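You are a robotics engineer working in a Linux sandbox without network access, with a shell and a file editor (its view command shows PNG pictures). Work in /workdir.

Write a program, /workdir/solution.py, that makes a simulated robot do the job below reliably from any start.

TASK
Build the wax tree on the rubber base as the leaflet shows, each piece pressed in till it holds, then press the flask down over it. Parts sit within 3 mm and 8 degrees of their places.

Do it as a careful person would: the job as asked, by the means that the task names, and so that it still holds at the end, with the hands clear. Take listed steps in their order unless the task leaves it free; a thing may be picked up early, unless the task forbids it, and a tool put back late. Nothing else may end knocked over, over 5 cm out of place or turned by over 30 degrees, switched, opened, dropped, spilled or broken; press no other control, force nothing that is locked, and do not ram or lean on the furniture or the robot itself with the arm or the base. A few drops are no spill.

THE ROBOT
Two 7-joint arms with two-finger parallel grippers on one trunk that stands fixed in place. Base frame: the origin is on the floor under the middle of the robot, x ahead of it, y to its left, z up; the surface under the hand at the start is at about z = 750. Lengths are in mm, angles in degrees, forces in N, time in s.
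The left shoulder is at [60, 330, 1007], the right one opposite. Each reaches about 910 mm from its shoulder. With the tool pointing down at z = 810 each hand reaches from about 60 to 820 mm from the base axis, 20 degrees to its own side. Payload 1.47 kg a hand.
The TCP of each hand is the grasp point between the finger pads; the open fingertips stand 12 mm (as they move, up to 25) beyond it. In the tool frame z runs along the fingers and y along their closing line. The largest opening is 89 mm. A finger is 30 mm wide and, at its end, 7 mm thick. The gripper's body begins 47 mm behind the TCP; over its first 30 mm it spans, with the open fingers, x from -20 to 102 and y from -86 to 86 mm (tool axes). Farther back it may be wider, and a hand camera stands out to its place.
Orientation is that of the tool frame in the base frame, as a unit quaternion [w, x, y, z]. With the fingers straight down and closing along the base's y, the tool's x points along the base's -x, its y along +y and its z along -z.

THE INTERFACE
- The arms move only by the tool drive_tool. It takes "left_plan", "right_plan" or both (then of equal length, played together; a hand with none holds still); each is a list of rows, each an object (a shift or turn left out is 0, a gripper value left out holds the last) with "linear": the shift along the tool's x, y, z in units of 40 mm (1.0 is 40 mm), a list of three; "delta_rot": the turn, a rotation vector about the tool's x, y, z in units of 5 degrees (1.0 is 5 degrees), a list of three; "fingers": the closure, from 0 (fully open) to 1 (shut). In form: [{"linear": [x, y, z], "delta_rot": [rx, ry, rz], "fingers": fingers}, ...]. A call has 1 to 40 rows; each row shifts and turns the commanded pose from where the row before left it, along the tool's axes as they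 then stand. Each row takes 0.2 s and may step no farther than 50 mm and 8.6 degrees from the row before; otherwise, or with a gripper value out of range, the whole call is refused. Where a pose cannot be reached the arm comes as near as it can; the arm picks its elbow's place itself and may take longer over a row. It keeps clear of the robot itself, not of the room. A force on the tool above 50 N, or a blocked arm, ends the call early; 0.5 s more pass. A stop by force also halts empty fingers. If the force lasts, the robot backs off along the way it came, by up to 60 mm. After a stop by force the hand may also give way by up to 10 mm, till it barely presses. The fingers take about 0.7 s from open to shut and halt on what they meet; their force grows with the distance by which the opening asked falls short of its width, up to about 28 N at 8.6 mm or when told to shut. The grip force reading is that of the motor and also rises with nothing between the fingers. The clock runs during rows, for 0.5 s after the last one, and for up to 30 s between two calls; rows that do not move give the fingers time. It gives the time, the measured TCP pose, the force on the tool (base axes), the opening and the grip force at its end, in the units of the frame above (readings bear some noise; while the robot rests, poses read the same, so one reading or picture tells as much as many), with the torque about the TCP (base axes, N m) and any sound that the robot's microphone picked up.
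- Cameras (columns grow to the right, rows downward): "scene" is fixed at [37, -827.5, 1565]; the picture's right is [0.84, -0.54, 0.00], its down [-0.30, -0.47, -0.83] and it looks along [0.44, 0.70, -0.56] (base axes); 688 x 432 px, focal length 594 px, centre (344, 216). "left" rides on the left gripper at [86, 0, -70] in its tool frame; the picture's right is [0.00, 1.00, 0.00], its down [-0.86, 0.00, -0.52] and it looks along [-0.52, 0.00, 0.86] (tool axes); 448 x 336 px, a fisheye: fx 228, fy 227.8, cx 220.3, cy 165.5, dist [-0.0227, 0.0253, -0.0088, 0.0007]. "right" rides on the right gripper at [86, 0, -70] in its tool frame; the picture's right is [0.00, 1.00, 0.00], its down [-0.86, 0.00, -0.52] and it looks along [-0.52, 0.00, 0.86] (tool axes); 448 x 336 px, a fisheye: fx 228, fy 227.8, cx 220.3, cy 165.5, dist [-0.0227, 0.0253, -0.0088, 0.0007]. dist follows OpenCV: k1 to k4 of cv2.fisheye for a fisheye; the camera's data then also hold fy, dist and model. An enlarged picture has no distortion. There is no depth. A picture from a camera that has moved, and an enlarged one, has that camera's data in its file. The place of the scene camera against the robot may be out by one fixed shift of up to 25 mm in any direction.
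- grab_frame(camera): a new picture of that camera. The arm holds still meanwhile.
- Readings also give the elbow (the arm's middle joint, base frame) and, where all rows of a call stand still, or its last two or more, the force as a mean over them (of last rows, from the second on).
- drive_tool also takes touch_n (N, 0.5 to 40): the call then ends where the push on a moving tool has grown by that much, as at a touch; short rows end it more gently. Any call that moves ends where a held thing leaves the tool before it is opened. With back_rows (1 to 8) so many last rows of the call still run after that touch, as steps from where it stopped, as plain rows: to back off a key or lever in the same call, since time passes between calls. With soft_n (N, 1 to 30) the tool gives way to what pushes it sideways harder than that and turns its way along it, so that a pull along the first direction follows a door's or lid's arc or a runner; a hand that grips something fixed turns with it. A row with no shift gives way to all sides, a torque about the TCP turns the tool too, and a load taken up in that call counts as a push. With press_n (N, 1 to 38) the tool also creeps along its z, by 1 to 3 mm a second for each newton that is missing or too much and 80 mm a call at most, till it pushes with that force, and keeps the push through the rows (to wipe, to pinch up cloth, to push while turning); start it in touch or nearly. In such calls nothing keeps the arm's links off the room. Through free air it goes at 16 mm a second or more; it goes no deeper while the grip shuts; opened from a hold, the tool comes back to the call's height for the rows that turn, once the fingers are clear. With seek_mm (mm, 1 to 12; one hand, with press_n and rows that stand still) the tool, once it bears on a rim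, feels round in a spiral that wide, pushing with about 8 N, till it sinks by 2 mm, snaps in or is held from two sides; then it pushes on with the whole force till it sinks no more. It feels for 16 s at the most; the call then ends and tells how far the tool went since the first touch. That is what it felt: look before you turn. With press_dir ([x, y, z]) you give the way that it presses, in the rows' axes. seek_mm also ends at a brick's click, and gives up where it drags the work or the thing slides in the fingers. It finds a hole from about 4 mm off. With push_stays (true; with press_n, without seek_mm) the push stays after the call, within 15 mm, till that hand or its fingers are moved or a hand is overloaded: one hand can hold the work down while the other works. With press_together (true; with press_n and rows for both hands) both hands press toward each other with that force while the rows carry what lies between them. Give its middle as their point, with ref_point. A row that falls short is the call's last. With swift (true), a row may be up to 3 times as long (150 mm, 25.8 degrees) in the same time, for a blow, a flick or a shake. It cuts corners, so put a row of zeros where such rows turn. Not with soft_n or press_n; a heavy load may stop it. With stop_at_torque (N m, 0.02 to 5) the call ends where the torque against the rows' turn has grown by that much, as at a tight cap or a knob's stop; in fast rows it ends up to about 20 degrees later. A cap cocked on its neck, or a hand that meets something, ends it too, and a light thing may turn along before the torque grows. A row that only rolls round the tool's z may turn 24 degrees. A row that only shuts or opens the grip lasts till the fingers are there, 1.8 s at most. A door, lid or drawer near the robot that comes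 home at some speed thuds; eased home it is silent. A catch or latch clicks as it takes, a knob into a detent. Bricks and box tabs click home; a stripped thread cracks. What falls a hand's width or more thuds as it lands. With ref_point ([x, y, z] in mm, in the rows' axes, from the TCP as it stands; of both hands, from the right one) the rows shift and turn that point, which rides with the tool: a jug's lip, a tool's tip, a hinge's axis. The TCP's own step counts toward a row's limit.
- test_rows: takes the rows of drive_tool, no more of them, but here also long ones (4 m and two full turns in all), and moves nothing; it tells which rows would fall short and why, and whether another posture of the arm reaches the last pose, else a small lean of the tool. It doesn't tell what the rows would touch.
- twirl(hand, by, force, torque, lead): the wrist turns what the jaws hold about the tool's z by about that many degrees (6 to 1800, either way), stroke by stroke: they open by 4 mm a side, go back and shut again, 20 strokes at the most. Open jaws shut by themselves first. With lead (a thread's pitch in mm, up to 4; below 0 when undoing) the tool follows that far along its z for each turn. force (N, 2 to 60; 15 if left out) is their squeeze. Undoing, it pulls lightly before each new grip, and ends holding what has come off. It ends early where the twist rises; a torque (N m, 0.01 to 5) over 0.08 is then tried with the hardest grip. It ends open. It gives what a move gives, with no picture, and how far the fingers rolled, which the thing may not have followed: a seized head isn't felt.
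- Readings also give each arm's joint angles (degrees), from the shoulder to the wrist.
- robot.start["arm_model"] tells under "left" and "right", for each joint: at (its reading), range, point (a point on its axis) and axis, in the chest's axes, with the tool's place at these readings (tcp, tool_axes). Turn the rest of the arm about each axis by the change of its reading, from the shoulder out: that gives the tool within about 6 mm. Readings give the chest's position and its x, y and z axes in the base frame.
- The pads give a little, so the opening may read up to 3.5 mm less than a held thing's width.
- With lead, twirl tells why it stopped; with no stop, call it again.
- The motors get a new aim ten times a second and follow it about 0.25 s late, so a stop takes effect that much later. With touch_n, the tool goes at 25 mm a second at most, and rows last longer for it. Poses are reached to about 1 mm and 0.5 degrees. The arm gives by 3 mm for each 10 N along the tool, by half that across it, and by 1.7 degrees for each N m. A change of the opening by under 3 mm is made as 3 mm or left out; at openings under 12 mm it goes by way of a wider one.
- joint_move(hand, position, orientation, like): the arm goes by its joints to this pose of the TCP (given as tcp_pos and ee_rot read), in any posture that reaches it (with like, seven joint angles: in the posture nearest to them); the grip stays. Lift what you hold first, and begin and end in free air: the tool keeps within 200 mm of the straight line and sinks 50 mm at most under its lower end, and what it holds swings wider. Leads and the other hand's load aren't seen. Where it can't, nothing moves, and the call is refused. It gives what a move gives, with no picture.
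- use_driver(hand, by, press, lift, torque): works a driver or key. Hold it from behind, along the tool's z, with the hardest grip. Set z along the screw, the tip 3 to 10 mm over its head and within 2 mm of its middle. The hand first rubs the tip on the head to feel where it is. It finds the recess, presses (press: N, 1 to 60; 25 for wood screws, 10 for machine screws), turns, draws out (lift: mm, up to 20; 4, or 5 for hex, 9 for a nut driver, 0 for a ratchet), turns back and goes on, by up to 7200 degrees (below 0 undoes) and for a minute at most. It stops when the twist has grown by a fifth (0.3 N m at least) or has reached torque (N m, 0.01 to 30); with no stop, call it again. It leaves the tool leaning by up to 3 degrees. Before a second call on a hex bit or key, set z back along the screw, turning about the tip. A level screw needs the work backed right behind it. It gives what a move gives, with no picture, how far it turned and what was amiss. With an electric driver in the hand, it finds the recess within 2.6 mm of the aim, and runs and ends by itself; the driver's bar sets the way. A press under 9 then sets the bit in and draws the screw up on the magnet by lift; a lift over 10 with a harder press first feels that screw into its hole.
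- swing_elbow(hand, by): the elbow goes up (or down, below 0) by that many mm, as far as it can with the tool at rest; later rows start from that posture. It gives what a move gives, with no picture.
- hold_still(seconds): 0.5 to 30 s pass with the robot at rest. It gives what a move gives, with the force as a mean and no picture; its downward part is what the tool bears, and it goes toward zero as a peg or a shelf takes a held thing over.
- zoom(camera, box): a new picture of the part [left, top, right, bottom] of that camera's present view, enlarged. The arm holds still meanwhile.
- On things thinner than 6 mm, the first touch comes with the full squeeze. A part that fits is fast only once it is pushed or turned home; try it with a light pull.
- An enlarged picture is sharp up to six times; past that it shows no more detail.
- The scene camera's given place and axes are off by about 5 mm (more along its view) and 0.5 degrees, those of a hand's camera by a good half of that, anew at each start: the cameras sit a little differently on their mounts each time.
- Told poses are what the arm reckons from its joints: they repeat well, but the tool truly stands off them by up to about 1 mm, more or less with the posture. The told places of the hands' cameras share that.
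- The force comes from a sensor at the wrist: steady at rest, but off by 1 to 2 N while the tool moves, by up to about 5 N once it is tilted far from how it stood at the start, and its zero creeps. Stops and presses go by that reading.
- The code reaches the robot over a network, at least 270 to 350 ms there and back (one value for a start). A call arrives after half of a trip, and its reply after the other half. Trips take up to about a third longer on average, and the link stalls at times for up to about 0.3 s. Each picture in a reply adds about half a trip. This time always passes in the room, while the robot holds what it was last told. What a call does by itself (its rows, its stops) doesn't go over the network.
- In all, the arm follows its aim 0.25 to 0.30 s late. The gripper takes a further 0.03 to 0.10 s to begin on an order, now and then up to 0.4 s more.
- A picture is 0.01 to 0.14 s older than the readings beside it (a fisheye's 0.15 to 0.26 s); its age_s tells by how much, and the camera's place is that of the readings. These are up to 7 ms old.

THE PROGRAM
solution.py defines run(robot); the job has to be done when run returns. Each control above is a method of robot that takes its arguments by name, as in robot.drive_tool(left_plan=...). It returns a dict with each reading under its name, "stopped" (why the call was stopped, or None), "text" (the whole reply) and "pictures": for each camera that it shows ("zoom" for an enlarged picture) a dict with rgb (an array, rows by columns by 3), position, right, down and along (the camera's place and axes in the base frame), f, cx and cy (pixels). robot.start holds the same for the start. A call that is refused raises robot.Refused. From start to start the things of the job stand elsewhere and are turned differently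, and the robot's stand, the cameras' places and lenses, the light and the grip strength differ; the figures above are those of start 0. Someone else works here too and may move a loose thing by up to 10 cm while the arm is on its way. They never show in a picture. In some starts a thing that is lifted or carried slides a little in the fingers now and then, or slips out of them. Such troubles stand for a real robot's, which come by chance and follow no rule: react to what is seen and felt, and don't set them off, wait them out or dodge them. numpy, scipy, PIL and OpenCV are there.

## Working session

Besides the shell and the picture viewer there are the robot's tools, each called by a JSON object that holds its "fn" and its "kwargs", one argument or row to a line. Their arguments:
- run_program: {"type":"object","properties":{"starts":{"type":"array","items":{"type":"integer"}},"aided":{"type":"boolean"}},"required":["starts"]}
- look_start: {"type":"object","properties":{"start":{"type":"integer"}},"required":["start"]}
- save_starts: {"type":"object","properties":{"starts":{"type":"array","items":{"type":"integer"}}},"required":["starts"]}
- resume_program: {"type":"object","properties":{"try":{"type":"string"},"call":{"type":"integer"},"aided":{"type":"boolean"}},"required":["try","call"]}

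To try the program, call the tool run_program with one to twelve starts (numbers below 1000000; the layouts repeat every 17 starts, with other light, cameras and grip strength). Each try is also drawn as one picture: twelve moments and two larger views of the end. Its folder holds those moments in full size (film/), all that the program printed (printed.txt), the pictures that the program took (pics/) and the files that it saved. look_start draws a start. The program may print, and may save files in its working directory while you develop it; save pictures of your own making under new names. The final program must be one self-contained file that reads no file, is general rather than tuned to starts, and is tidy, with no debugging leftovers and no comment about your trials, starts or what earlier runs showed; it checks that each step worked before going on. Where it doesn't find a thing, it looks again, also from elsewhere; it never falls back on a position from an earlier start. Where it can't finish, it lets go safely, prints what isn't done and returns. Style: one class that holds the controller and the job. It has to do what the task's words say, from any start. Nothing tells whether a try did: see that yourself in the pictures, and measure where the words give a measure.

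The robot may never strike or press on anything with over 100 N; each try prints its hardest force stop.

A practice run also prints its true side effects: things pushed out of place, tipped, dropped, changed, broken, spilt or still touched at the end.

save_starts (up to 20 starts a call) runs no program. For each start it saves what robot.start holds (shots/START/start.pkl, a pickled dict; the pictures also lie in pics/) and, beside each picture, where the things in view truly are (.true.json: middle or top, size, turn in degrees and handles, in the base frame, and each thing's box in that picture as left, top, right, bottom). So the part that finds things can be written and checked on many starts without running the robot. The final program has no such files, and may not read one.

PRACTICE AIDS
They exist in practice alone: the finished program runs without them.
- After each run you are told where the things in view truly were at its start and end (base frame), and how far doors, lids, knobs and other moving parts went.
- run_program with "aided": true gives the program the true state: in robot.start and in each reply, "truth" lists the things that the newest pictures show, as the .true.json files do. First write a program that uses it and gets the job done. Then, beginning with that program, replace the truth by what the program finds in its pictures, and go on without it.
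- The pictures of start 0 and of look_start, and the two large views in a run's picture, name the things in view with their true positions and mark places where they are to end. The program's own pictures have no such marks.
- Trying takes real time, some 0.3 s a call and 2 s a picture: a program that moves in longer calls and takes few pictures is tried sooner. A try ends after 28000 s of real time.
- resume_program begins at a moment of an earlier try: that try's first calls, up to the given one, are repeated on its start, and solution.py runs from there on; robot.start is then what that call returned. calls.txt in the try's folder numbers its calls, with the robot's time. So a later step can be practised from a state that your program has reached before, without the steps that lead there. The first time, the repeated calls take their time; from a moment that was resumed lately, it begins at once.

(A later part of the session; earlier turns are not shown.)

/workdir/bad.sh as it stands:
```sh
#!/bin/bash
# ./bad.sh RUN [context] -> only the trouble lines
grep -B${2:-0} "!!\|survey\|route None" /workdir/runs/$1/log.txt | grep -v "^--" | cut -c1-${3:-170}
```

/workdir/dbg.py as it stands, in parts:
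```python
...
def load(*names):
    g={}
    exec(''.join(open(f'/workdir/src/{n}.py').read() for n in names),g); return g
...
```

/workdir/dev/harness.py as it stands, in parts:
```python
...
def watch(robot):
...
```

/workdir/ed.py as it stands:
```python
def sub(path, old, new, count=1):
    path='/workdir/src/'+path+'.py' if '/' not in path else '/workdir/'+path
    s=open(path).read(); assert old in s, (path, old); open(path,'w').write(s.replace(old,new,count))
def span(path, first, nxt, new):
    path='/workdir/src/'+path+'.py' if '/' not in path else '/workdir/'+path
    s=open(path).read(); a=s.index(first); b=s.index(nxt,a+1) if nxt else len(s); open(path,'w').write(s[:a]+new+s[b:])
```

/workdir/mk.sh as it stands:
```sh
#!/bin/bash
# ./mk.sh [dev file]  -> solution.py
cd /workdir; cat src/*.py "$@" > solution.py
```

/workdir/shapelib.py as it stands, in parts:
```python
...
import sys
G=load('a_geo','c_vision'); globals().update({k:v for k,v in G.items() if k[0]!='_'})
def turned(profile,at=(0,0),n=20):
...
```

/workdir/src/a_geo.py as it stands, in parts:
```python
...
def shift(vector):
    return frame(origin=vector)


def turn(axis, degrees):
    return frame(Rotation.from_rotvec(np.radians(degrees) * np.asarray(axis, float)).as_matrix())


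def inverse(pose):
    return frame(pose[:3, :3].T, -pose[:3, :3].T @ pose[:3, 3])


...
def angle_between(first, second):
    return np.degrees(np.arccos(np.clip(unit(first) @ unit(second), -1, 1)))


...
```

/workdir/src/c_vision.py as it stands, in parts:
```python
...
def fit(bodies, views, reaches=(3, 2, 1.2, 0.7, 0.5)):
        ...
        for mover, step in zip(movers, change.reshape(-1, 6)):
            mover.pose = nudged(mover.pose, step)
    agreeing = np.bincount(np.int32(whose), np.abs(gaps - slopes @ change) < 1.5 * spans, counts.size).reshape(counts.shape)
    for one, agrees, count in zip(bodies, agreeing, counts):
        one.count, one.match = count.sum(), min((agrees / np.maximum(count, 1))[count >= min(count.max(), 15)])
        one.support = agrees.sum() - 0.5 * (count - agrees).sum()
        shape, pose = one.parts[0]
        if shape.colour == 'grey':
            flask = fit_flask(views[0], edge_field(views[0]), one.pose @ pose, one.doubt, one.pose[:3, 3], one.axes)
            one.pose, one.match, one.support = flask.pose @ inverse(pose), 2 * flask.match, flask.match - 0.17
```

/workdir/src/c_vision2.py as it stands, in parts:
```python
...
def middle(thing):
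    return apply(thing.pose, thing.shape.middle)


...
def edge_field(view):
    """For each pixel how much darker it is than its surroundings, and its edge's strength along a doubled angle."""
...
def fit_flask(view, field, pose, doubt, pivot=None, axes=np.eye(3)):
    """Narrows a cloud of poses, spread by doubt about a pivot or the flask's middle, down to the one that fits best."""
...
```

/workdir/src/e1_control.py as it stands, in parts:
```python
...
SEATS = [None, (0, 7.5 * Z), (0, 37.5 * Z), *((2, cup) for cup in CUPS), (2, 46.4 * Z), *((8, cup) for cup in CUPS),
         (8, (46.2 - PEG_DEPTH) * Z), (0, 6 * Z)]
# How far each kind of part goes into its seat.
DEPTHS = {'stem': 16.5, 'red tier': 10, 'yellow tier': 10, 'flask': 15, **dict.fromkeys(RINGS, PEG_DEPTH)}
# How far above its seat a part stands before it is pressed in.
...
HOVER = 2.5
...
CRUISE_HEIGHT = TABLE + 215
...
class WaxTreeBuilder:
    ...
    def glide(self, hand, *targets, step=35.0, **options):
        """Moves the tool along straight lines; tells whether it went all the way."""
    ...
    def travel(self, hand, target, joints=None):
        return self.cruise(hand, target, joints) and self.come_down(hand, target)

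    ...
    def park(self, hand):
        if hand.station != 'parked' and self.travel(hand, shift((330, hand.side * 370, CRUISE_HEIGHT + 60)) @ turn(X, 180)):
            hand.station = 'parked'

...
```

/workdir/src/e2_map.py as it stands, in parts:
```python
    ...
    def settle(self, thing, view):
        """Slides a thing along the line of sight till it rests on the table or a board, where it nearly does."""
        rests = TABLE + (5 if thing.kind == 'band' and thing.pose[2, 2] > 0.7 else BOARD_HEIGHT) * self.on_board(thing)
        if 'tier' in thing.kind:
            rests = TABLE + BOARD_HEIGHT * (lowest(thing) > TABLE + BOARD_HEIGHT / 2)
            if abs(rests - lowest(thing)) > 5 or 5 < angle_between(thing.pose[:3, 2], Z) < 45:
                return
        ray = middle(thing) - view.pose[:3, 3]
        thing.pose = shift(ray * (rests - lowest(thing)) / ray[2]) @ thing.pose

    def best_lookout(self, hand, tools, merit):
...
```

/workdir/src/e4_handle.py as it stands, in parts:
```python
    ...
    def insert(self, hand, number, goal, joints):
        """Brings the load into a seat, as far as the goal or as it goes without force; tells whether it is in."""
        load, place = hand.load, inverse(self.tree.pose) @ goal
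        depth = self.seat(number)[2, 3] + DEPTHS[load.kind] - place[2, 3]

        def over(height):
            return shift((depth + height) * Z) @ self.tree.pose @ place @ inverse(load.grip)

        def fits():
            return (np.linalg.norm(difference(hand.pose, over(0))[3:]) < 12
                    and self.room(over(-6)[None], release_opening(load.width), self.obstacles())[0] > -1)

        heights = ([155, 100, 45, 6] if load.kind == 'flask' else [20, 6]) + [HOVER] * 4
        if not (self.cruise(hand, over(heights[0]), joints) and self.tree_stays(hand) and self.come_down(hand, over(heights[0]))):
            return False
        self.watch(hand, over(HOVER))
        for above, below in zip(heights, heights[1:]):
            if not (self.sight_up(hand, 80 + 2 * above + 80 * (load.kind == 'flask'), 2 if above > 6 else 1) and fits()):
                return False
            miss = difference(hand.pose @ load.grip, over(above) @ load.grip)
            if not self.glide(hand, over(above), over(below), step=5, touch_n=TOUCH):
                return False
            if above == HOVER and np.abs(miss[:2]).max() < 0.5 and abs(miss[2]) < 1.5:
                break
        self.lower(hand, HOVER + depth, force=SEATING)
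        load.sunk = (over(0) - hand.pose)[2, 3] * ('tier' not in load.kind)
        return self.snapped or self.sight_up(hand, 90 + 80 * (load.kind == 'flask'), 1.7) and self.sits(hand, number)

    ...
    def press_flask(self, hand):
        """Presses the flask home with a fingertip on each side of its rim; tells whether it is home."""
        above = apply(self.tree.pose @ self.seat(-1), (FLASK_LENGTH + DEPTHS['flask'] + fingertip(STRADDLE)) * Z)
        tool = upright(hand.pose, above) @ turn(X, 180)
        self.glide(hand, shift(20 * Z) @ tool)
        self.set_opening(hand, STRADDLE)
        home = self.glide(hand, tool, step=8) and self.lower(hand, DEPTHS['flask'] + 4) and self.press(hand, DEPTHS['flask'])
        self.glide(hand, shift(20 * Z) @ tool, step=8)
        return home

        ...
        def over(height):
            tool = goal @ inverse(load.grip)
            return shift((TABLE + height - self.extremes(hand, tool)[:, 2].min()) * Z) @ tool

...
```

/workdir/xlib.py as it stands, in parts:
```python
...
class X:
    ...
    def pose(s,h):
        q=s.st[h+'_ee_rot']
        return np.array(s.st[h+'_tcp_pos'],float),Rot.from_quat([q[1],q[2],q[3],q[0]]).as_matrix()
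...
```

View /workdir/v/m.jpg

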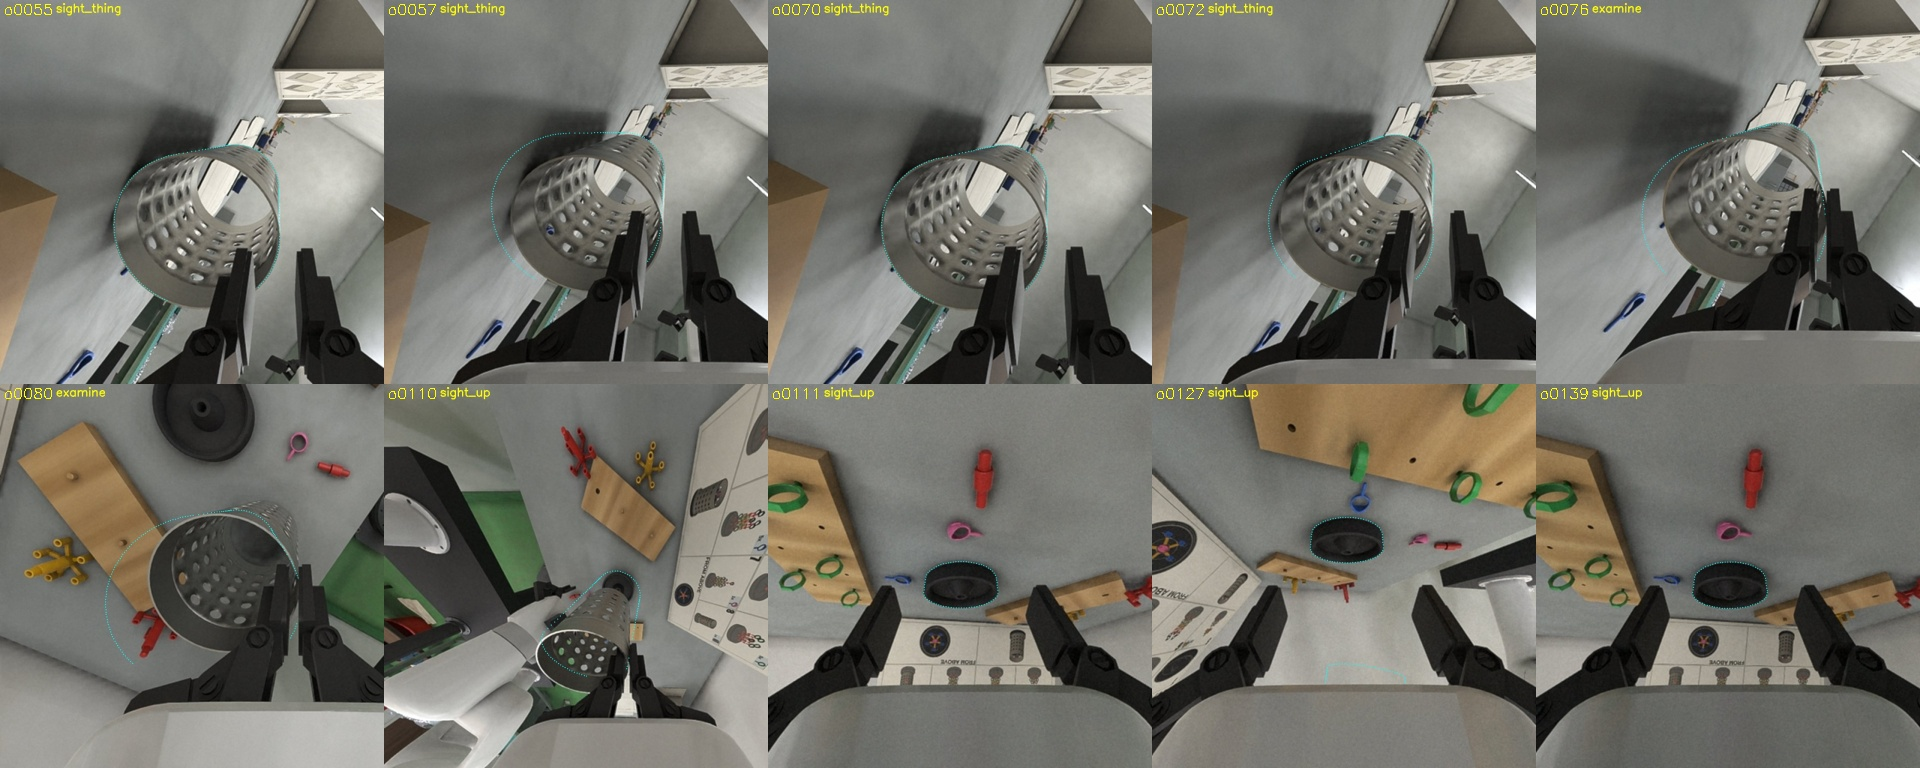

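```bash
cd /workdir && cat > /tmp/e.py <<'EOF'
from ed import *
sub('e2_map', "        ray = middle(thing) - view.pose[:3, 3]\n", "        ray = middle(thing) - view.pose[:3, 3]\n        ray = ray if angle_between(ray, -Z) < 65 else Z\n")
sub('e2_map', '"""Slides a thing along the line of sight till', '"""Slides a thing along the line of sight, if that is steep, till')
span('c_vision', "            flask = fit_flask(views[0]", None, '''            field = edge_field(views[0])
            flask = max((fit_flask(views[0], field, one.pose @ pose, part * one.doubt, one.pose[:3, 3], one.axes) for part in (1, 0.3)),
                        key=lambda flask: flask.match)
            one.pose, one.match, one.support = flask.pose @ inverse(pose), 1.4 * flask.match, flask.match - 0.33


''')
sub('e1_control', "(0, 6 * Z)]", "(0, 8 * Z)]")
sub('e1_control', "'flask': 15", "'flask': 13")
sub('e4_handle', "        self.watch(hand, over(HOVER))\n", "        if load.kind != 'flask':\n            self.watch(hand, over(HOVER))\n")
sub('e4_handle', "80 + 2 * above + 80 * (load.kind == 'flask')", "size + 2 * min(above, 35)")
sub('e4_handle', "90 + 80 * (load.kind == 'flask')", "size + 10")
sub('e4_handle', "heights = ([155, 100, 45, 6] if load.kind == 'flask' else [20, 6]) + [HOVER] * 4", "size, heights = (170, [155, 100, 45, 6]) if load.kind == 'flask' else (80, [20, 6])\n        heights += [HOVER] * 4")
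sub('e4_handle', '''        self.glide(hand, shift(20 * Z) @ tool, step=8)
        return home''', '''        any(self.glide(hand, shift(20 * Z) @ tool, step=8) for _ in range(2))
        return home''')
sub('e1_control', '''        if hand.station != 'parked' and self.travel(hand, shift((330, hand.side * 370, CRUISE_HEIGHT + 60)) @ turn(X, 180)):
''', '''        place = shift((330, hand.side * 370, CRUISE_HEIGHT + 60)) @ turn(X, 180)
        if hand.station != 'parked' and any(self.travel(hand, place) for _ in range(2)):
''')
EOF
PYTHONPATH=. python3 /tmp/e.py; ./mk.sh dev/harness.py
```

```text
(no output)
```

{"fn": "run_program", "kwargs": {
  "starts": [19,22,20,23]
}}

```text
start 19: the program ran to its end; ended at 1602 s after 837 calls; force stops 0; side effects: none; picture: runs/028_start19/film.png
truly, at the start (base frame, mm): rubber sprue base middle [749.0, 255.0, 762.0], turned 171.0 degrees; wax stem middle [608.0, 224.0, 756.0], turned -63.0 degrees; red wax tier middle [565.0, 505.0, 778.0], turned -116.0 degrees; wax band middle [535.0, 124.0, 772.0], turned -90.0 degrees; wax band middle [575.0, 76.0, 772.0], turned -90.0 degrees; wax band middle [615.0, 124.0, 772.0], turned -90.0 degrees; wax band middle [655.0, 76.0, 772.0], turned -90.0 degrees; wax band middle [695.0, 124.0, 772.0], turned -90.0 degrees; yellow wax tier middle [621.0, 399.0, 787.0], turned 151.0 degrees; wax signet middle [613.0, -10.0, 753.0], turned -133.0 degrees; wax signet middle [538.0, 268.0, 753.0], turned 53.0 degrees; wax signet middle [486.0, 72.0, 753.0], turned 125.0 degrees; wax signet middle [493.0, -12.0, 753.0], turned -159.0 degrees; wax signet middle [563.0, 200.0, 753.0], turned 164.0 degrees; wax dome middle [552.0, -29.0, 754.0], turned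 12.0 degrees; perforated flask middle [819.0, -90.0, 794.0], turned -133.0 degrees
truly, at the end (base frame, mm): rubber sprue base middle [757.0, 256.0, 762.0], turned 170.0 degrees; wax stem middle [757.0, 256.0, 778.0], turned -127.0 degrees; red wax tier middle [759.0, 255.0, 816.0], turned -127.0 degrees; wax band middle [779.0, 272.0, 811.0], turned -53.0 degrees; wax band middle [749.0, 282.0, 811.0], turned 128.0 degrees; wax band middle [779.0, 240.0, 811.0], turned 123.0 degrees; wax band middle [730.0, 257.0, 811.0], turned 125.0 degrees; wax band middle [748.0, 231.0, 811.0], turned -58.0 degrees; yellow wax tier middle [759.0, 255.0, 857.0], turned -127.0 degrees; wax signet middle [730.0, 257.0, 859.0], turned 127.0 degrees; wax signet middle [748.0, 231.0, 859.0], turned 124.0 degrees; wax signet middle [779.0, 272.0, 859.0], turned -54.0 degrees; wax signet middle [749.0, 282.0, 859.0], turned 126.0 degrees; wax signet middle [779.0, 240.0, 859.0], turned 125.0 degrees; wax dome middle [757.0, 256.0, 890.0], turned 126.0 degrees; perforated flask middle [757.0, 256.0, 833.0], turned -55.0 degrees
The tree is built and the flask is pressed down over it.

start 22: the program ran to its end; ended at 1687 s after 847 calls; force stops 0; side effects: none; picture: runs/028_start22/film.png
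truly, at the start (base frame, mm): rubber sprue base middle [688.0, 179.0, 762.0], turned -13.0 degrees; wax stem middle [570.0, 157.0, 756.0], turned -30.0 degrees; red wax tier middle [750.0, 386.0, 784.0], turned 158.0 degrees; wax band middle [485.0, 24.0, 772.0], turned -90.0 degrees; wax band middle [525.0, -24.0, 772.0], turned -90.0 degrees; wax band middle [565.0, 24.0, 772.0], turned -90.0 degrees; wax band middle [605.0, -24.0, 772.0], turned -90.0 degrees; wax band middle [645.0, 24.0, 772.0], turned -90.0 degrees; yellow wax tier middle [477.0, 169.0, 773.0], turned 70.0 degrees; wax signet middle [691.0, -189.0, 753.0], turned 60.0 degrees; wax signet middle [445.0, -105.0, 753.0], turned 2.0 degrees; wax signet middle [563.0, 228.0, 753.0], turned 152.0 degrees; wax signet middle [715.0, 67.0, 753.0], turned -72.0 degrees; wax signet middle [563.0, 100.0, 753.0], turned 72.0 degrees; wax dome middle [480.0, 82.0, 754.0], turned 12.0 degrees; perforated flask middle [560.0, -142.0, 794.0], turned -167.0 degrees
truly, at the end (base frame, mm): 
The tree is built and the flask is pressed down over it.

start 20: the program ran to its end; ended at 2301 s after 1181 calls; force stops 0; side effects: none; picture: runs/028_start20/film.png
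truly, at the start (base frame, mm): rubber sprue base middle [655.0, 166.0, 762.0], turned -7.0 degrees; wax stem middle [627.0, 263.0, 756.0], turned -87.0 degrees; red wax tier middle [456.0, 454.0, 778.0], turned -132.0 degrees; wax band middle [435.0, 74.0, 772.0], turned -90.0 degrees; wax band middle [475.0, 26.0, 772.0], turned -90.0 degrees; wax band middle [515.0, 74.0, 772.0], turned -90.0 degrees; wax band middle [555.0, 26.0, 772.0], turned -90.0 degrees; wax band middle [595.0, 74.0, 772.0], turned -90.0 degrees; yellow wax tier middle [475.0, 275.0, 773.0], turned -91.0 degrees; wax signet middle [380.0, -58.0, 753.0], turned 74.0 degrees; wax signet middle [699.0, -199.0, 753.0], turned 83.0 degrees; wax signet middle [384.0, 187.0, 753.0], turned -139.0 degrees; wax signet middle [515.0, -27.0, 753.0], turned 111.0 degrees; wax signet middle [672.0, 0.0, 753.0], turned -35.0 degrees; wax dome middle [694.0, 317.0, 754.0], turned 32.0 degrees; perforated flask middle [633.0, -89.0, 794.0], turned 146.0 degrees
truly, at the end (base frame, mm): rubber sprue base middle [662.0, 165.0, 762.0], turned -8.0 degrees; wax stem middle [662.0, 165.0, 778.0], turned -120.0 degrees; red wax tier middle [662.0, 162.0, 816.0], turned 179.0 degrees; wax band middle [687.0, 156.0, 811.0], turned 71.0 degrees; wax band middle [636.0, 157.0, 811.0], turned 72.0 degrees; wax band middle [678.0, 186.0, 811.0], turned 73.0 degrees; wax band middle [662.0, 138.0, 811.0], turned -111.0 degrees; wax band middle [646.0, 187.0, 811.0], turned 76.0 degrees; yellow wax tier middle [664.0, 164.0, 857.0], turned -109.0 degrees; wax signet middle [646.0, 187.0, 859.0], turned 72.0 degrees; wax signet middle [636.0, 157.0, 859.0], turned 70.0 degrees; wax signet middle [678.0, 186.0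, 859.0], turned 72.0 degrees; wax signet middle [688.0, 156.0, 859.0], turned -110.0 degrees; wax signet middle [662.0, 138.0, 859.0], turned 71.0 degrees; wax dome middle [680.0, 182.0, 764.0], turned 76.0 degrees; perforated flask middle [633.0, -89.0, 794.0], turned 146.0 degrees
Not done; still to be put in: dome, flask

start 23: the program ran to its end; ended at 2459 s after 1242 calls; force stops 0; side effects: none; picture: runs/028_start23/film.png
truly, at the start (base frame, mm): rubber sprue base middle [587.0, 128.0, 762.0], turned -172.0 degrees; wax stem middle [546.0, -152.0, 756.0], turned -39.0 degrees; red wax tier middle [613.0, 344.0, 792.0], turned 167.0 degrees; wax band middle [535.0, -26.0, 772.0], turned -90.0 degrees; wax band middle [575.0, -74.0, 772.0], turned -90.0 degrees; wax band middle [615.0, -26.0, 772.0], turned -90.0 degrees; wax band middle [655.0, -74.0, 772.0], turned -90.0 degrees; wax band middle [695.0, -26.0, 772.0], turned -90.0 degrees; yellow wax tier middle [485.0, 265.0, 773.0], turned -92.0 degrees; wax signet middle [558.0, -297.0, 753.0], turned 48.0 degrees; wax signet middle [483.0, 157.0, 753.0], turned 177.0 degrees; wax signet middle [756.0, 111.0, 753.0], turned 62.0 degrees; wax signet middle [705.0, 46.0, 753.0], turned 33.0 degrees; wax signet middle [583.0, 35.0, 753.0], turned 118.0 degrees; wax dome middle [702.0, 125.0, 754.0], turned -1.0 degrees; perforated flask middle [714.0, -164.0, 794.0], turned -98.0 degrees
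truly, at the end (base frame, mm): rubber sprue base middle [591.0, 127.0, 762.0], turned -172.0 degrees; wax stem middle [591.0, 127.0, 778.0], turned 63.0 degrees; red wax tier middle [592.0, 125.0, 816.0], turned -160.0 degrees; wax band middle [570.0, 111.0, 811.0], turned -91.0 degrees; wax band middle [618.0, 128.0, 811.0], turned -88.0 degrees; wax band middle [569.0, 143.0, 811.0], turned -88.0 degrees; wax band middle [600.0, 102.0, 811.0], turned 90.0 degrees; wax band middle [599.0, 153.0, 811.0], turned -87.0 degrees; yellow wax tier middle [594.0, 127.0, 857.0], turned -89.0 degrees; wax signet middle [570.0, 111.0, 859.0], turned 89.0 degrees; wax signet middle [599.0, 153.0, 859.0], turned 91.0 degrees; wax signet middle [569.0, 143.0, 859.0], turned 92.0 degrees; wax signet middle [600.0, 102.0, 859.0], turned 91.0 degrees; wax signet middle [618.0, 128.0, 859.0], turned -89.0 degrees; wax dome middle [591.0, 127.0, 890.0], turned 91.0 degrees; perforated flask middle [545.0, 219.0, 825.0], turned -180.0 degrees
Not done; still to be put in: flask
```

```bash
cd /workdir; mkdir -p bak/src_028 && cp src/*.py bak/src_028/; for r in 19 22 20 23; do echo "=== S$r"; ./bad.sh 028_start$r 0 140 | head -60; grep -c GRIP runs/028_start$r/log.txt; done
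```

```text
=== S19
[38 54] survey None missing 0 wall 638 front 782 (85s)
[76 148]   sits !! False l [743.4 277.2 804.1] o12.8 F[-1.4 -0.5  0.2] tip[-1.1 -0.1 21.5] (0s)
[76 148]  insert !! False l [743.4 277.2 804.1] o12.8 F[-1.4 -0.5  0.2] (22s)
[739 1362]   GRIP !! lost m0.45 [0. 0. 0. 0. 0. 0.]
[739 1362]  lift !! False l [764.1 -37.2 861.5] o6.8 F[-0.8 -0.2 -4.5] (13s)
[739 1362] move !! False l [764.1 -37.2 861.5] o6.8 F[-0.8 -0.2 -4.5] (25s)
[761 1432]  pick !! False l [ 567.5 -105.5  945.3] o20.4 F[1.  0.3 0.4] (11s)
[761 1432] move !! False l [ 567.5 -105.5  945.3] o20.4 F[1.  0.3 0.4] (11s)
[781 1491]   !! REFUSED joint_move it found no way there; nothing moved
[809 1550]     !! stopped drive_tool stopped in row 5 (left hand): the held thing left the tool; the commanded pose is now the measured one
[810 1551]     !! stopped drive_tool stopped in row 1 (left hand): the held thing left the tool; the commanded pose is now the measured one
[810 1551]   press !! False l [753.6 263.8 920.5] o79.2 F[0.5 1.2 0.7] (6s)
[811 1553]  press_flask !! False l [754.3 258.7 947.6] o79.6 F[0.8 0.8 0.4] (12s)
[812 1553] move !! False l [754.4 258.5 947.8] o79.6 F[0.8 0.8 0.4] (76s)
[830 1592]     !! stopped drive_tool stopped in row 10 (left hand): the held thing left the tool; the commanded pose is now the measured one
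[831 1593]   !! stopped drive_tool stopped in row 1 (left hand): the held thing left the tool; the commanded pose is now the measured one
5
=== S22
[38 57] survey None missing 0 wall 586 front 758 (81s)
[59 127]   !! REFUSED joint_move it found no way there; nothing moved
[59 127]   !! REFUSED joint_move it found no way there; nothing moved
[60 130]   !! REFUSED joint_move it found no way there; nothing moved
[198 389]  insert !! False l [697.3 203.8 870.4] o5.9 F[-0.1  0.4  0.4] (22s)
[299 596]  insert !! False l [668.  198.2 863.8] o5.9 F[-0.2 -0.1 -0.1] (25s)
[557 1101]   !! REFUSED joint_move it found no way there; nothing moved
[617 1213]   !! REFUSED joint_move it found no way there; nothing moved
[796 1576]  pick !! False l [478.6  76.3 947.3] o19.6 F[-0.7 -0.2  0.4] (12s)
[796 1576] move !! False l [478.6  76.3 947.3] o19.6 F[-0.7 -0.2  0.4] (12s)
18
=== S20
[38 57] survey None missing 0 wall 634 front 676 (84s)
[69 144]  insert !! False l [652.9 190.  811.1] o12.7 F[-0.4 -0.5 -0.2] (16s)
[87 180]  insert !! False l [650.  143.3 824.7] o12.7 F[0.7 0.2 0. ] (7s)
[94 192]  insert !! False l [649.  144.  824.7] o12.7 F[0.7 0.3 0. ] (7s)
[101 204]  insert !! False l [650.5 143.3 825.4] o12.7 F[0.9 0.4 0. ] (7s)
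[103 208] move !! False l [650.8 142.9 850.4] o12.7 F[ 0.8  0.3 -0.1] (68s)
[173 351]  pick !! False l [454.6 456.7 842.2] o22.4 F[-0.2 -0.1 -0.3] (5s)
[173 351] move !! False l [454.6 456.7 842.2] o22.4 F[-0.2 -0.1 -0.3] (5s)
[232 463] move !! False l [515.3  72.7 826. ] o5.9 F[-0.2  0.   0.1] (13s)
[297 600]   GRIP !! lost m0.02 [0. 0. 0. 0. 0. 0.]
[297 600]  lift !! False l [475.8  29.6 825.6] o5.9 F[-0.2  0.1  0. ] (4s)
[297 600] move !! False l [475.8  29.6 825.6] o5.9 F[-0.2  0.1  0. ] (9s)
[332 673]  insert !! False l [674.6 214.7 849.7] o20.5 F[-0.9 -0.1 -0.5] (13s)
[449 893]  insert !! False l [643.  186.3 871. ] o5.9 F[-0.5 -0.1  0.3] (23s)
[520 1045]   !! REFUSED joint_move it found no way there; nothing moved
[520 1045]   !! REFUSED joint_move it found no way there; nothing moved
[521 1047]   !! REFUSED joint_move it found no way there; nothing moved
[521 1047]   !! REFUSED joint_move it found no way there; nothing moved
[522 1049]   !! REFUSED joint_move it found no way there; nothing moved
[522 1049]  pick !! False l [660.   57.4 920.9] o88.8 F[0.  0.1 0.2] (3s)
[522 1049] move !! False l [660.   57.4 920.9] o88.8 F[0.  0.1 0.2] (3s)
[524 1053]   !! stopped joint_move stopped (left hand): the arm was blocked (arm near the other arm); the commanded pose is now the measured
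[577 1148]   sits !! False l [661.4 166.  890.3] o12.7 F[-0.2  0.1  0.5] tip[ 0.8 -0.1 91.7] (0s)
[577 1148]  insert !! False l [661.4 166.  890.3] o12.7 F[-0.2  0.1  0.5] (25s)
[950 1866]   !! stopped joint_move stopped (left hand): the held thing left the tool; the commanded pose is now the measured one
[950 1866]  set_down !! False l [548.7 224.8 980.7] o0.0 F[-0.1 -0.2  0.2] (5s)
[950 1866] move !! False l [548.7 224.8 980.7] o0.0 F[-0.1 -0.2  0.2] (19s)
[988 1924] survey None missing 0 wall 634 front 679 (43s)
[1024 1997] survey None missing 0 wall 634 front 679 (37s)
[1060 2071] survey None missing 0 wall 634 front 679 (32s)
[1096 2139] survey None missing 0 wall 634 front 676 (27s)
[1132 2206] survey None missing 0 wall 634 front 679 (26s)
[1168 2274] survey None missing 0 wall 634 front 676 (26s)
15
=== S23
[38 56] survey None missing 0 wall 536 front 774 (84s)
[160 311] move !! False l [535.1 -26.8 826.1] o6.1 F[-0.1 -0.3  0.1] (13s)
[187 371] move !! False l [615.2 -26.6 825.7] o6.1 F[0.  0.  0.3] (13s)
[209 416]  pick !! False l [544.1 201.2 795.2] o0.0 F[ 0.  -0.3  0. ] (6s)
[209 416] move !! False l [544.1 201.2 795.2] o0.0 F[ 0.  -0.3  0. ] (6s)
[349 695]  pick !! False l [ 562.1 -180.4  794.5] o0.0 F[0.2 0.8 0.6] (9s)
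[349 695] move !! False l [ 562.1 -180.4  794.5] o0.0 F[0.2 0.8 0.6] (9s)
[510 1032] move !! False l [549.6 225.7 800.6] o20.4 F[0.1 0.5 0. ] (14s)
[537 1094]   !! REFUSED joint_move it found no way there; nothing moved
[637 1273]  pick !! False l [481.9 161.2 819.9] o27.5 F[0.4 0.2 0.1] (5s)
[637 1273] move !! False l [481.9 161.2 819.9] o27.5 F[0.4 0.2 0.1] (5s)
[987 1953]   !! REFUSED joint_move it found no way there; nothing moved
[1034 2036] survey None missing 0 wall 536 front 774 (38s)
[1073 2116] survey None missing 0 wall 536 front 774 (28s)
[1112 2192] survey None missing 0 wall 536 front 774 (27s)
[1151 2268] survey None missing 0 wall 538 front 774 (28s)
[1190 2346] survey None missing 0 wall 536 front 774 (28s)
[1229 2422] survey None missing 0 wall 536 front 774 (28s)
14
```

View /workdir/runs/028_start22/film.png

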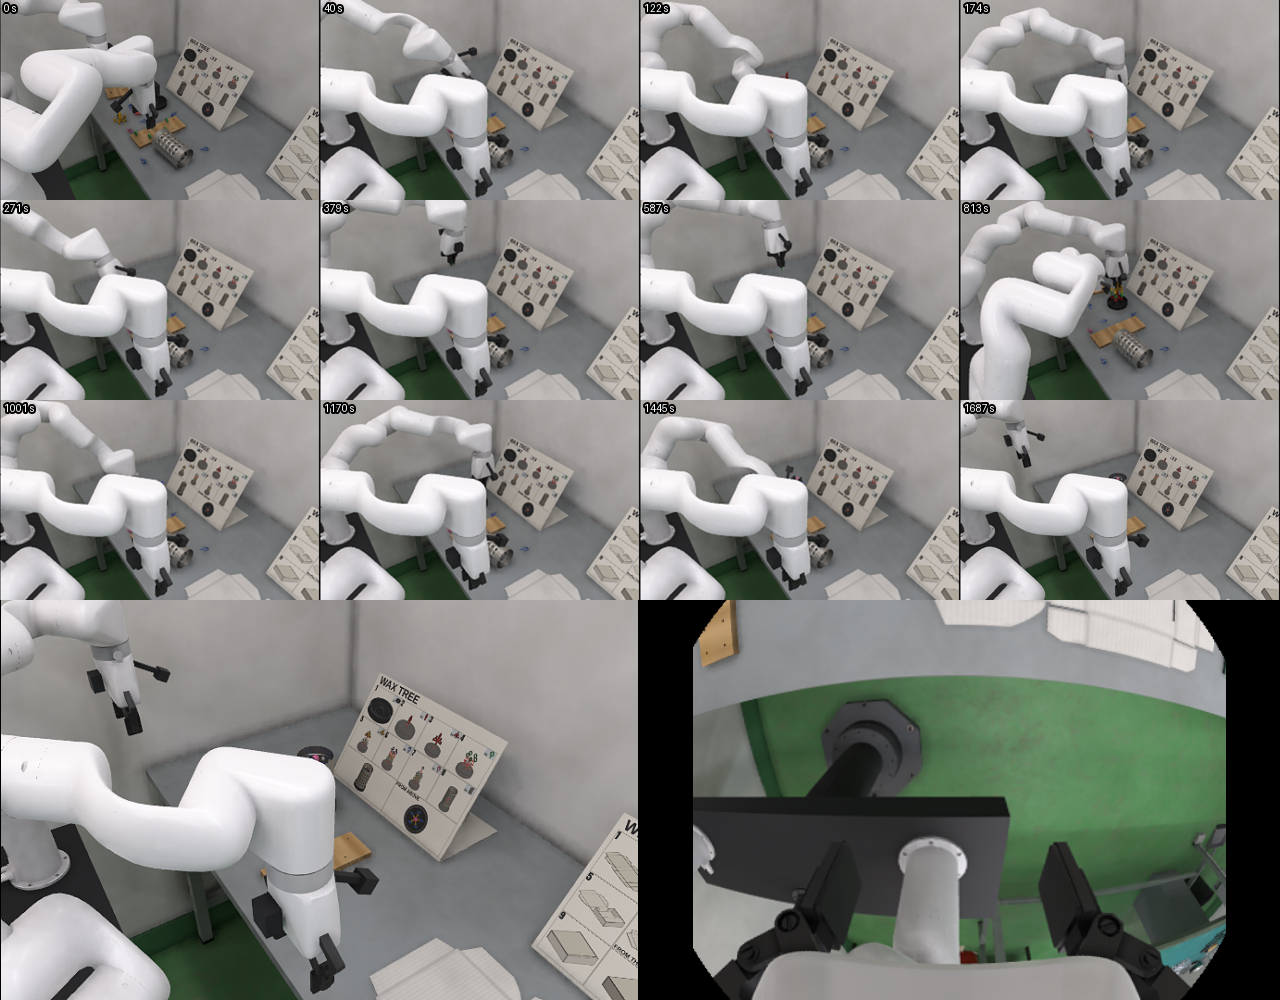

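```bash
cd /workdir && L() { awk -F'[][ ]' -v a=$2 -v b=$3 '$2>=a && $2<=b' runs/028_start$1/log.txt | grep -v "guess" | cut -c1-${4:-165}; }; L 20 42 135; echo; L 20 222 240; L 20 288 335
```

```text
[42 92] locate  base [654.5 165.8 762. ] tilt 0 s0.99 m1.00 (11s)
[42 92] === part 1 stem
[46 100] locate  stem [626.2 262.9 756.3] tilt 90 s0.91 m0.99 (4s)
[46 100] route  stem seat 1 grasps left room 3.5 2.3 ease 20 z[ 0.2 -0.9 -0.5] take[ -4  34   1 103  37  48  62] put[ -37   49   42  106   54   38 -130] (1s)
[51 111]   fit sight_thing | m1.00 n123 s123 1.2 2.0 1.3 -0.1 0.2 0.1
[53 114]   fit sight_thing | m0.99 n108 s106 -0.0 0.3 0.6 -0.6 -0.1 0.1
[55 119]    touch row 6 
[55 119]   lower True l [626.9 274.7 779.8] o19.2 F[-0.4 -0.2  0.4] (1s)
[56 120]  pick True l [627.  274.7 779.8] o12.7 F[-0.2 -0.2  0.1] (7s)
[58 122]   fit examine | m0.82 n78 s57 -0.4 -0.0 -0.8 0.3 -0.2 0.5
[58 122]  lift True l [626.8 275.4 804.5] o12.7 F[-0.3 -0.3 -0.2] (2s)
[61 130]   fit tree_stays | m0.43 n37 s6 3.8 3.8 -0.0 0.0 0.0 -0.2
[64 141]   watch None watching eye [-249.6 -143.   119.6] (5s)
[66 141]   fit sight_up | m0.46 n418 s280 -0.2 -1.7 -0.0 0.0 -0.0 0.7 | m0.80 n134 s116 0.2 0.0 -0.7 1.3 0.0 0.4
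[69 144]   fit sight_up | m0.37 n354 s162 0.1 0.4 -0.0 -0.0 -0.1 -0.0 | m0.75 n171 s141 0.1 0.2 -0.7 1.2 -0.1 -1.0
[69 144]  insert !! False l [652.9 190.  811.1] o12.7 F[-0.4 -0.5 -0.2] (16s)
[71 148]   fit examine | m0.91 n77 s66 0.1 0.0 -0.4 -0.4 -0.8 -0.7
[71 148]  lift True l [652.7 190.1 836. ] o12.7 F[-0.5 -0.4 -0.3] (2s)
[80 164]  search_tree True  (9s)
[85 177]   fit tree_stays | m0.00 n0 s0 0.0 0.0 0.0 0.0 0.0 0.0
[86 180]   watch None parked eye [-238.2 -536.   318.7] (1s)
[87 180]   fit sight_up | m1.00 n164 s164 0.7 -0.1 -0.0 -0.0 -0.0 -0.4 | m0.94 n47 s42 -0.1 0.0 -0.4 -0.4 -1.5 -0.9
[87 180]  insert !! False l [650.  143.3 824.7] o12.7 F[0.7 0.2 0. ] (7s)
[89 184]   fit examine | m0.82 n77 s56 -0.0 0.0 -0.5 -0.5 -1.0 -0.8
[89 184]  lift True l [650.1 143.4 850.1] o12.7 F[0.6 0.1 0. ] (2s)
[92 189]   fit tree_stays | m0.00 n0 s0 0.0 0.0 0.0 0.0 0.0 0.0
[93 192]   watch None parked eye [-238.9 -536.1  318.6] (1s)
[94 192]   fit sight_up | m1.00 n163 s163 0.1 0.2 0.0 -0.0 0.0 -0.2 | m0.90 n48 s40 -0.1 0.0 -0.4 -0.5 -1.5 -1.0
[94 192]  insert !! False l [649.  144.  824.7] o12.7 F[0.7 0.3 0. ] (7s)
[96 196]   fit examine | m0.83 n76 s56 -0.1 0.0 -0.5 -0.4 -1.0 -0.8
[96 196]  lift True l [649.1 143.8 849.6] o12.7 F[ 0.7  0.4 -0.2] (3s)
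[99 200]   fit tree_stays | m0.00 n0 s0 0.0 0.0 0.0 0.0 0.0 0.0
[100 204]   watch None parked eye [-239.  -536.2  318.6] (1s)
[101 204]   fit sight_up | m1.00 n162 s162 -0.0 0.0 -0.1 -0.0 0.0 -0.5 | m0.94 n47 s42 -0.1 0.0 -0.4 -0.6 -1.5 -0.8
[101 204]  insert !! False l [650.5 143.3 825.4] o12.7 F[0.9 0.4 0. ] (7s)
[103 208]   fit examine | m0.83 n78 s58 -0.0 0.0 -0.5 -0.5 -1.1 -0.9
[103 208]  lift True l [650.8 142.9 850.4] o12.7 F[ 0.8  0.3 -0.1] (2s)
[103 208] move !! False l [650.8 142.9 850.4] o12.7 F[ 0.8  0.3 -0.1] (68s)
[108 221]   fit examine | m0.99 n74 s72 -0.4 -0.0 -0.4 0.1 0.2 -0.2
[110 227]    touch row 12
[110 227]   lower True l [ 455.7 -115.6  779.7] o12.7 F[ 0.2 -0.1  0.6] tip[-102.5 -325.9    7.4] (2s)
[112 230]  set_down True l [ 442.  -109.8  806.1] o16.7 F[ 0.3 -0.3  0.1] (14s)
[112 230] recover None l [ 442.  -109.8  806.1] o16.7 F[ 0.3 -0.3  0.1] (14s)
[112 230] === part 1 stem
[118 242] locate  stem [ 466.3 -120.2  756.3] tilt 90 s0.87 m0.99 (6s)
[118 242] route  stem seat 1 grasps left room 3.5 2.8 ease 19 z[ 0.2  0.8 -0.5] take[  75   33  -28  123  -21   -2 -130] put[ 38  61  -5  64 -46  86 129] (2s)
[125 258]   fit sight_thing | m0.99 n118 s116 -1.0 0.1 1.5 0.3 0.4 0.2
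[127 261]   fit sight_thing | m0.96 n103 s97 -0.3 0.0 0.0 -0.4 -0.9 -0.1
[129 267]    touch row 10
[129 267]   lower True l [ 456.3 -116.3  779.6] o19.7 F[ 0.1 -0.2  0.5] (1s)
[130 268]  pick True l [ 456.3 -116.3  779.5] o12.7 F[ 0.1 -0.2  0. ] (11s)
[132 270]   fit examine | m0.93 n71 s64 0.0 0.1 -0.4 -0.4 0.1 -0.2
[132 270]  lift True l [ 457.1 -115.6  804.2] o12.7 F[ 0.  -0.3 -0.1] (2s)

[226 453]   fit sight_thing | m0.88 n228 s188 -0.2 -0.4 -1.2 2.9 -0.1 -1.3
[228 456]   fit sight_thing | m0.74 n214 s130 0.5 -0.1 0.1 0.1 0.4 2.4
[230 460]  pick True l [514.5  72.5 800.9] o5.9 F[0.1 0.  0.2] (9s)
[232 463]   fit examine | m0.22 n60 s-10 0.2 -0.0 -0.2 0.0 0.2 -0.0
[232 463]   GRIP True m0.22 [ -0.2   0.2  -7.5  -0.3 -12.8   0. ]
[232 463]  lift True l [515.3  72.7 826. ] o5.9 F[-0.2  0.   0.1] (4s)
[232 463] move !! False l [515.3  72.7 826. ] o5.9 F[-0.2  0.   0.1] (13s)
[236 472]   fit examine | m0.34 n44 s0 0.2 -0.0 0.2 0.0 1.4 -0.0
[236 472]   GRIP True m0.34 [ 1.3 -0.   1.2  0.   4.4  0. ]
[238 478]    touch row 4 
[238 478]   lower True l [525.8 171.5 795.3] o5.9 F[0.2 0.2 0.5] tip[-129.9  -17.4    6.7] (1s)
[240 481]  set_down True l [525.6 166.  824.8] o12.7 F[ 0.1  0.1 -0.1] (14s)
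[240 481] recover None l [525.6 166.  824.8] o12.7 F[ 0.1  0.1 -0.1] (14s)
[240 481] === part 3 band
[291 590]   fit sight_thing | m0.86 n220 s175 -0.0 -0.0 -1.5 1.0 -0.4 -1.8
[293 594]   fit sight_thing | m0.70 n246 s134 -0.1 -0.1 0.1 -0.5 0.7 3.1
[295 598]  pick True l [475.1  29.4 800.3] o5.9 F[-0.3  0.1  0.3] (5s)
[297 600]   fit examine | m0.02 n60 s-28 -0.6 -0.0 -0.4 0.0 -2.3 0.0
[297 600]   GRIP !! lost m0.02 [0. 0. 0. 0. 0. 0.]
[297 600]  lift !! False l [475.8  29.6 825.6] o5.9 F[-0.2  0.1  0. ] (4s)
[297 600] move !! False l [475.8  29.6 825.6] o5.9 F[-0.2  0.1  0. ] (9s)
[301 609]   fit examine | m0.55 n64 s20 0.0 -0.0 0.1 0.1 -0.7 0.0
[303 616]    touch row 13
[303 616]   lower True l [ 465.6 -117.4  795.4] o5.9 F[-0.1  0.   0.6] tip[-114.2 -325.3    0.2] (2s)
[305 619]  set_down True l [ 465.7 -117.6  824.9] o12.7 F[-0.1  0.1  0. ] (11s)
[305 619] recover None l [ 465.7 -117.6  824.9] o12.7 F[-0.1  0.1  0. ] (11s)
[305 619] === part 4 band
[310 626] locate  band [511.8 160.9 753. ] tilt 89 s0.88 m1.00 (3s)
[310 626] route  band seat 4 grasps left room 3.7 5.4 ease 10 z[ 0.2 -1.  -0.1] take[ 23  22   0 122  -8  38 -56] put[  19   59  -40   96  113  106 -141] (4s)
[316 643]   fit sight_thing | m0.92 n305 s268 -1.0 -0.7 -0.0 -1.3 2.2 0.1
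[318 646]   fit sight_thing | m0.91 n287 s250 -0.1 0.1 0.4 0.2 0.1 0.1
[320 652]    touch row 9 
[320 652]   lower True l [511.7 151.3 776.5] o27.3 F[-0.4  0.1  0.8] (1s)
[321 653]  pick True l [511.6 151.3 776.7] o20.5 F[-0.4  0.   0.6] (9s)
[323 655]   fit examine | m0.79 n229 s156 0.3 0.1 0.2 -0.1 -0.8 0.5
[323 655]  lift True l [511.4 151.1 801.6] o20.5 F[-0.2  0.3  0. ] (2s)
[327 663]   fit tree_stays | m0.64 n80 s36 3.0 1.9 -0.0 0.0 0.0 0.0
[330 673]   watch None watching eye [-193.2 -111.6   93.8] (5s)
[332 673]   fit sight_up | m0.68 n941 s584 -3.1 -1.9 0.1 -0.1 -0.0 -1.0 | m0.87 n206 s178 0.5 -0.1 0.4 0.6 -0.5 -0.1
[332 673]  insert !! False l [674.6 214.7 849.7] o20.5 F[-0.9 -0.1 -0.5] (13s)
[334 677]   fit examine | m0.66 n230 s113 0.1 0.2 -0.6 -0.6 -0.5 1.4
[334 677]  lift True l [674.5 214.6 874.3] o20.5 F[-0.8 -0.1 -0.5] (2s)
```

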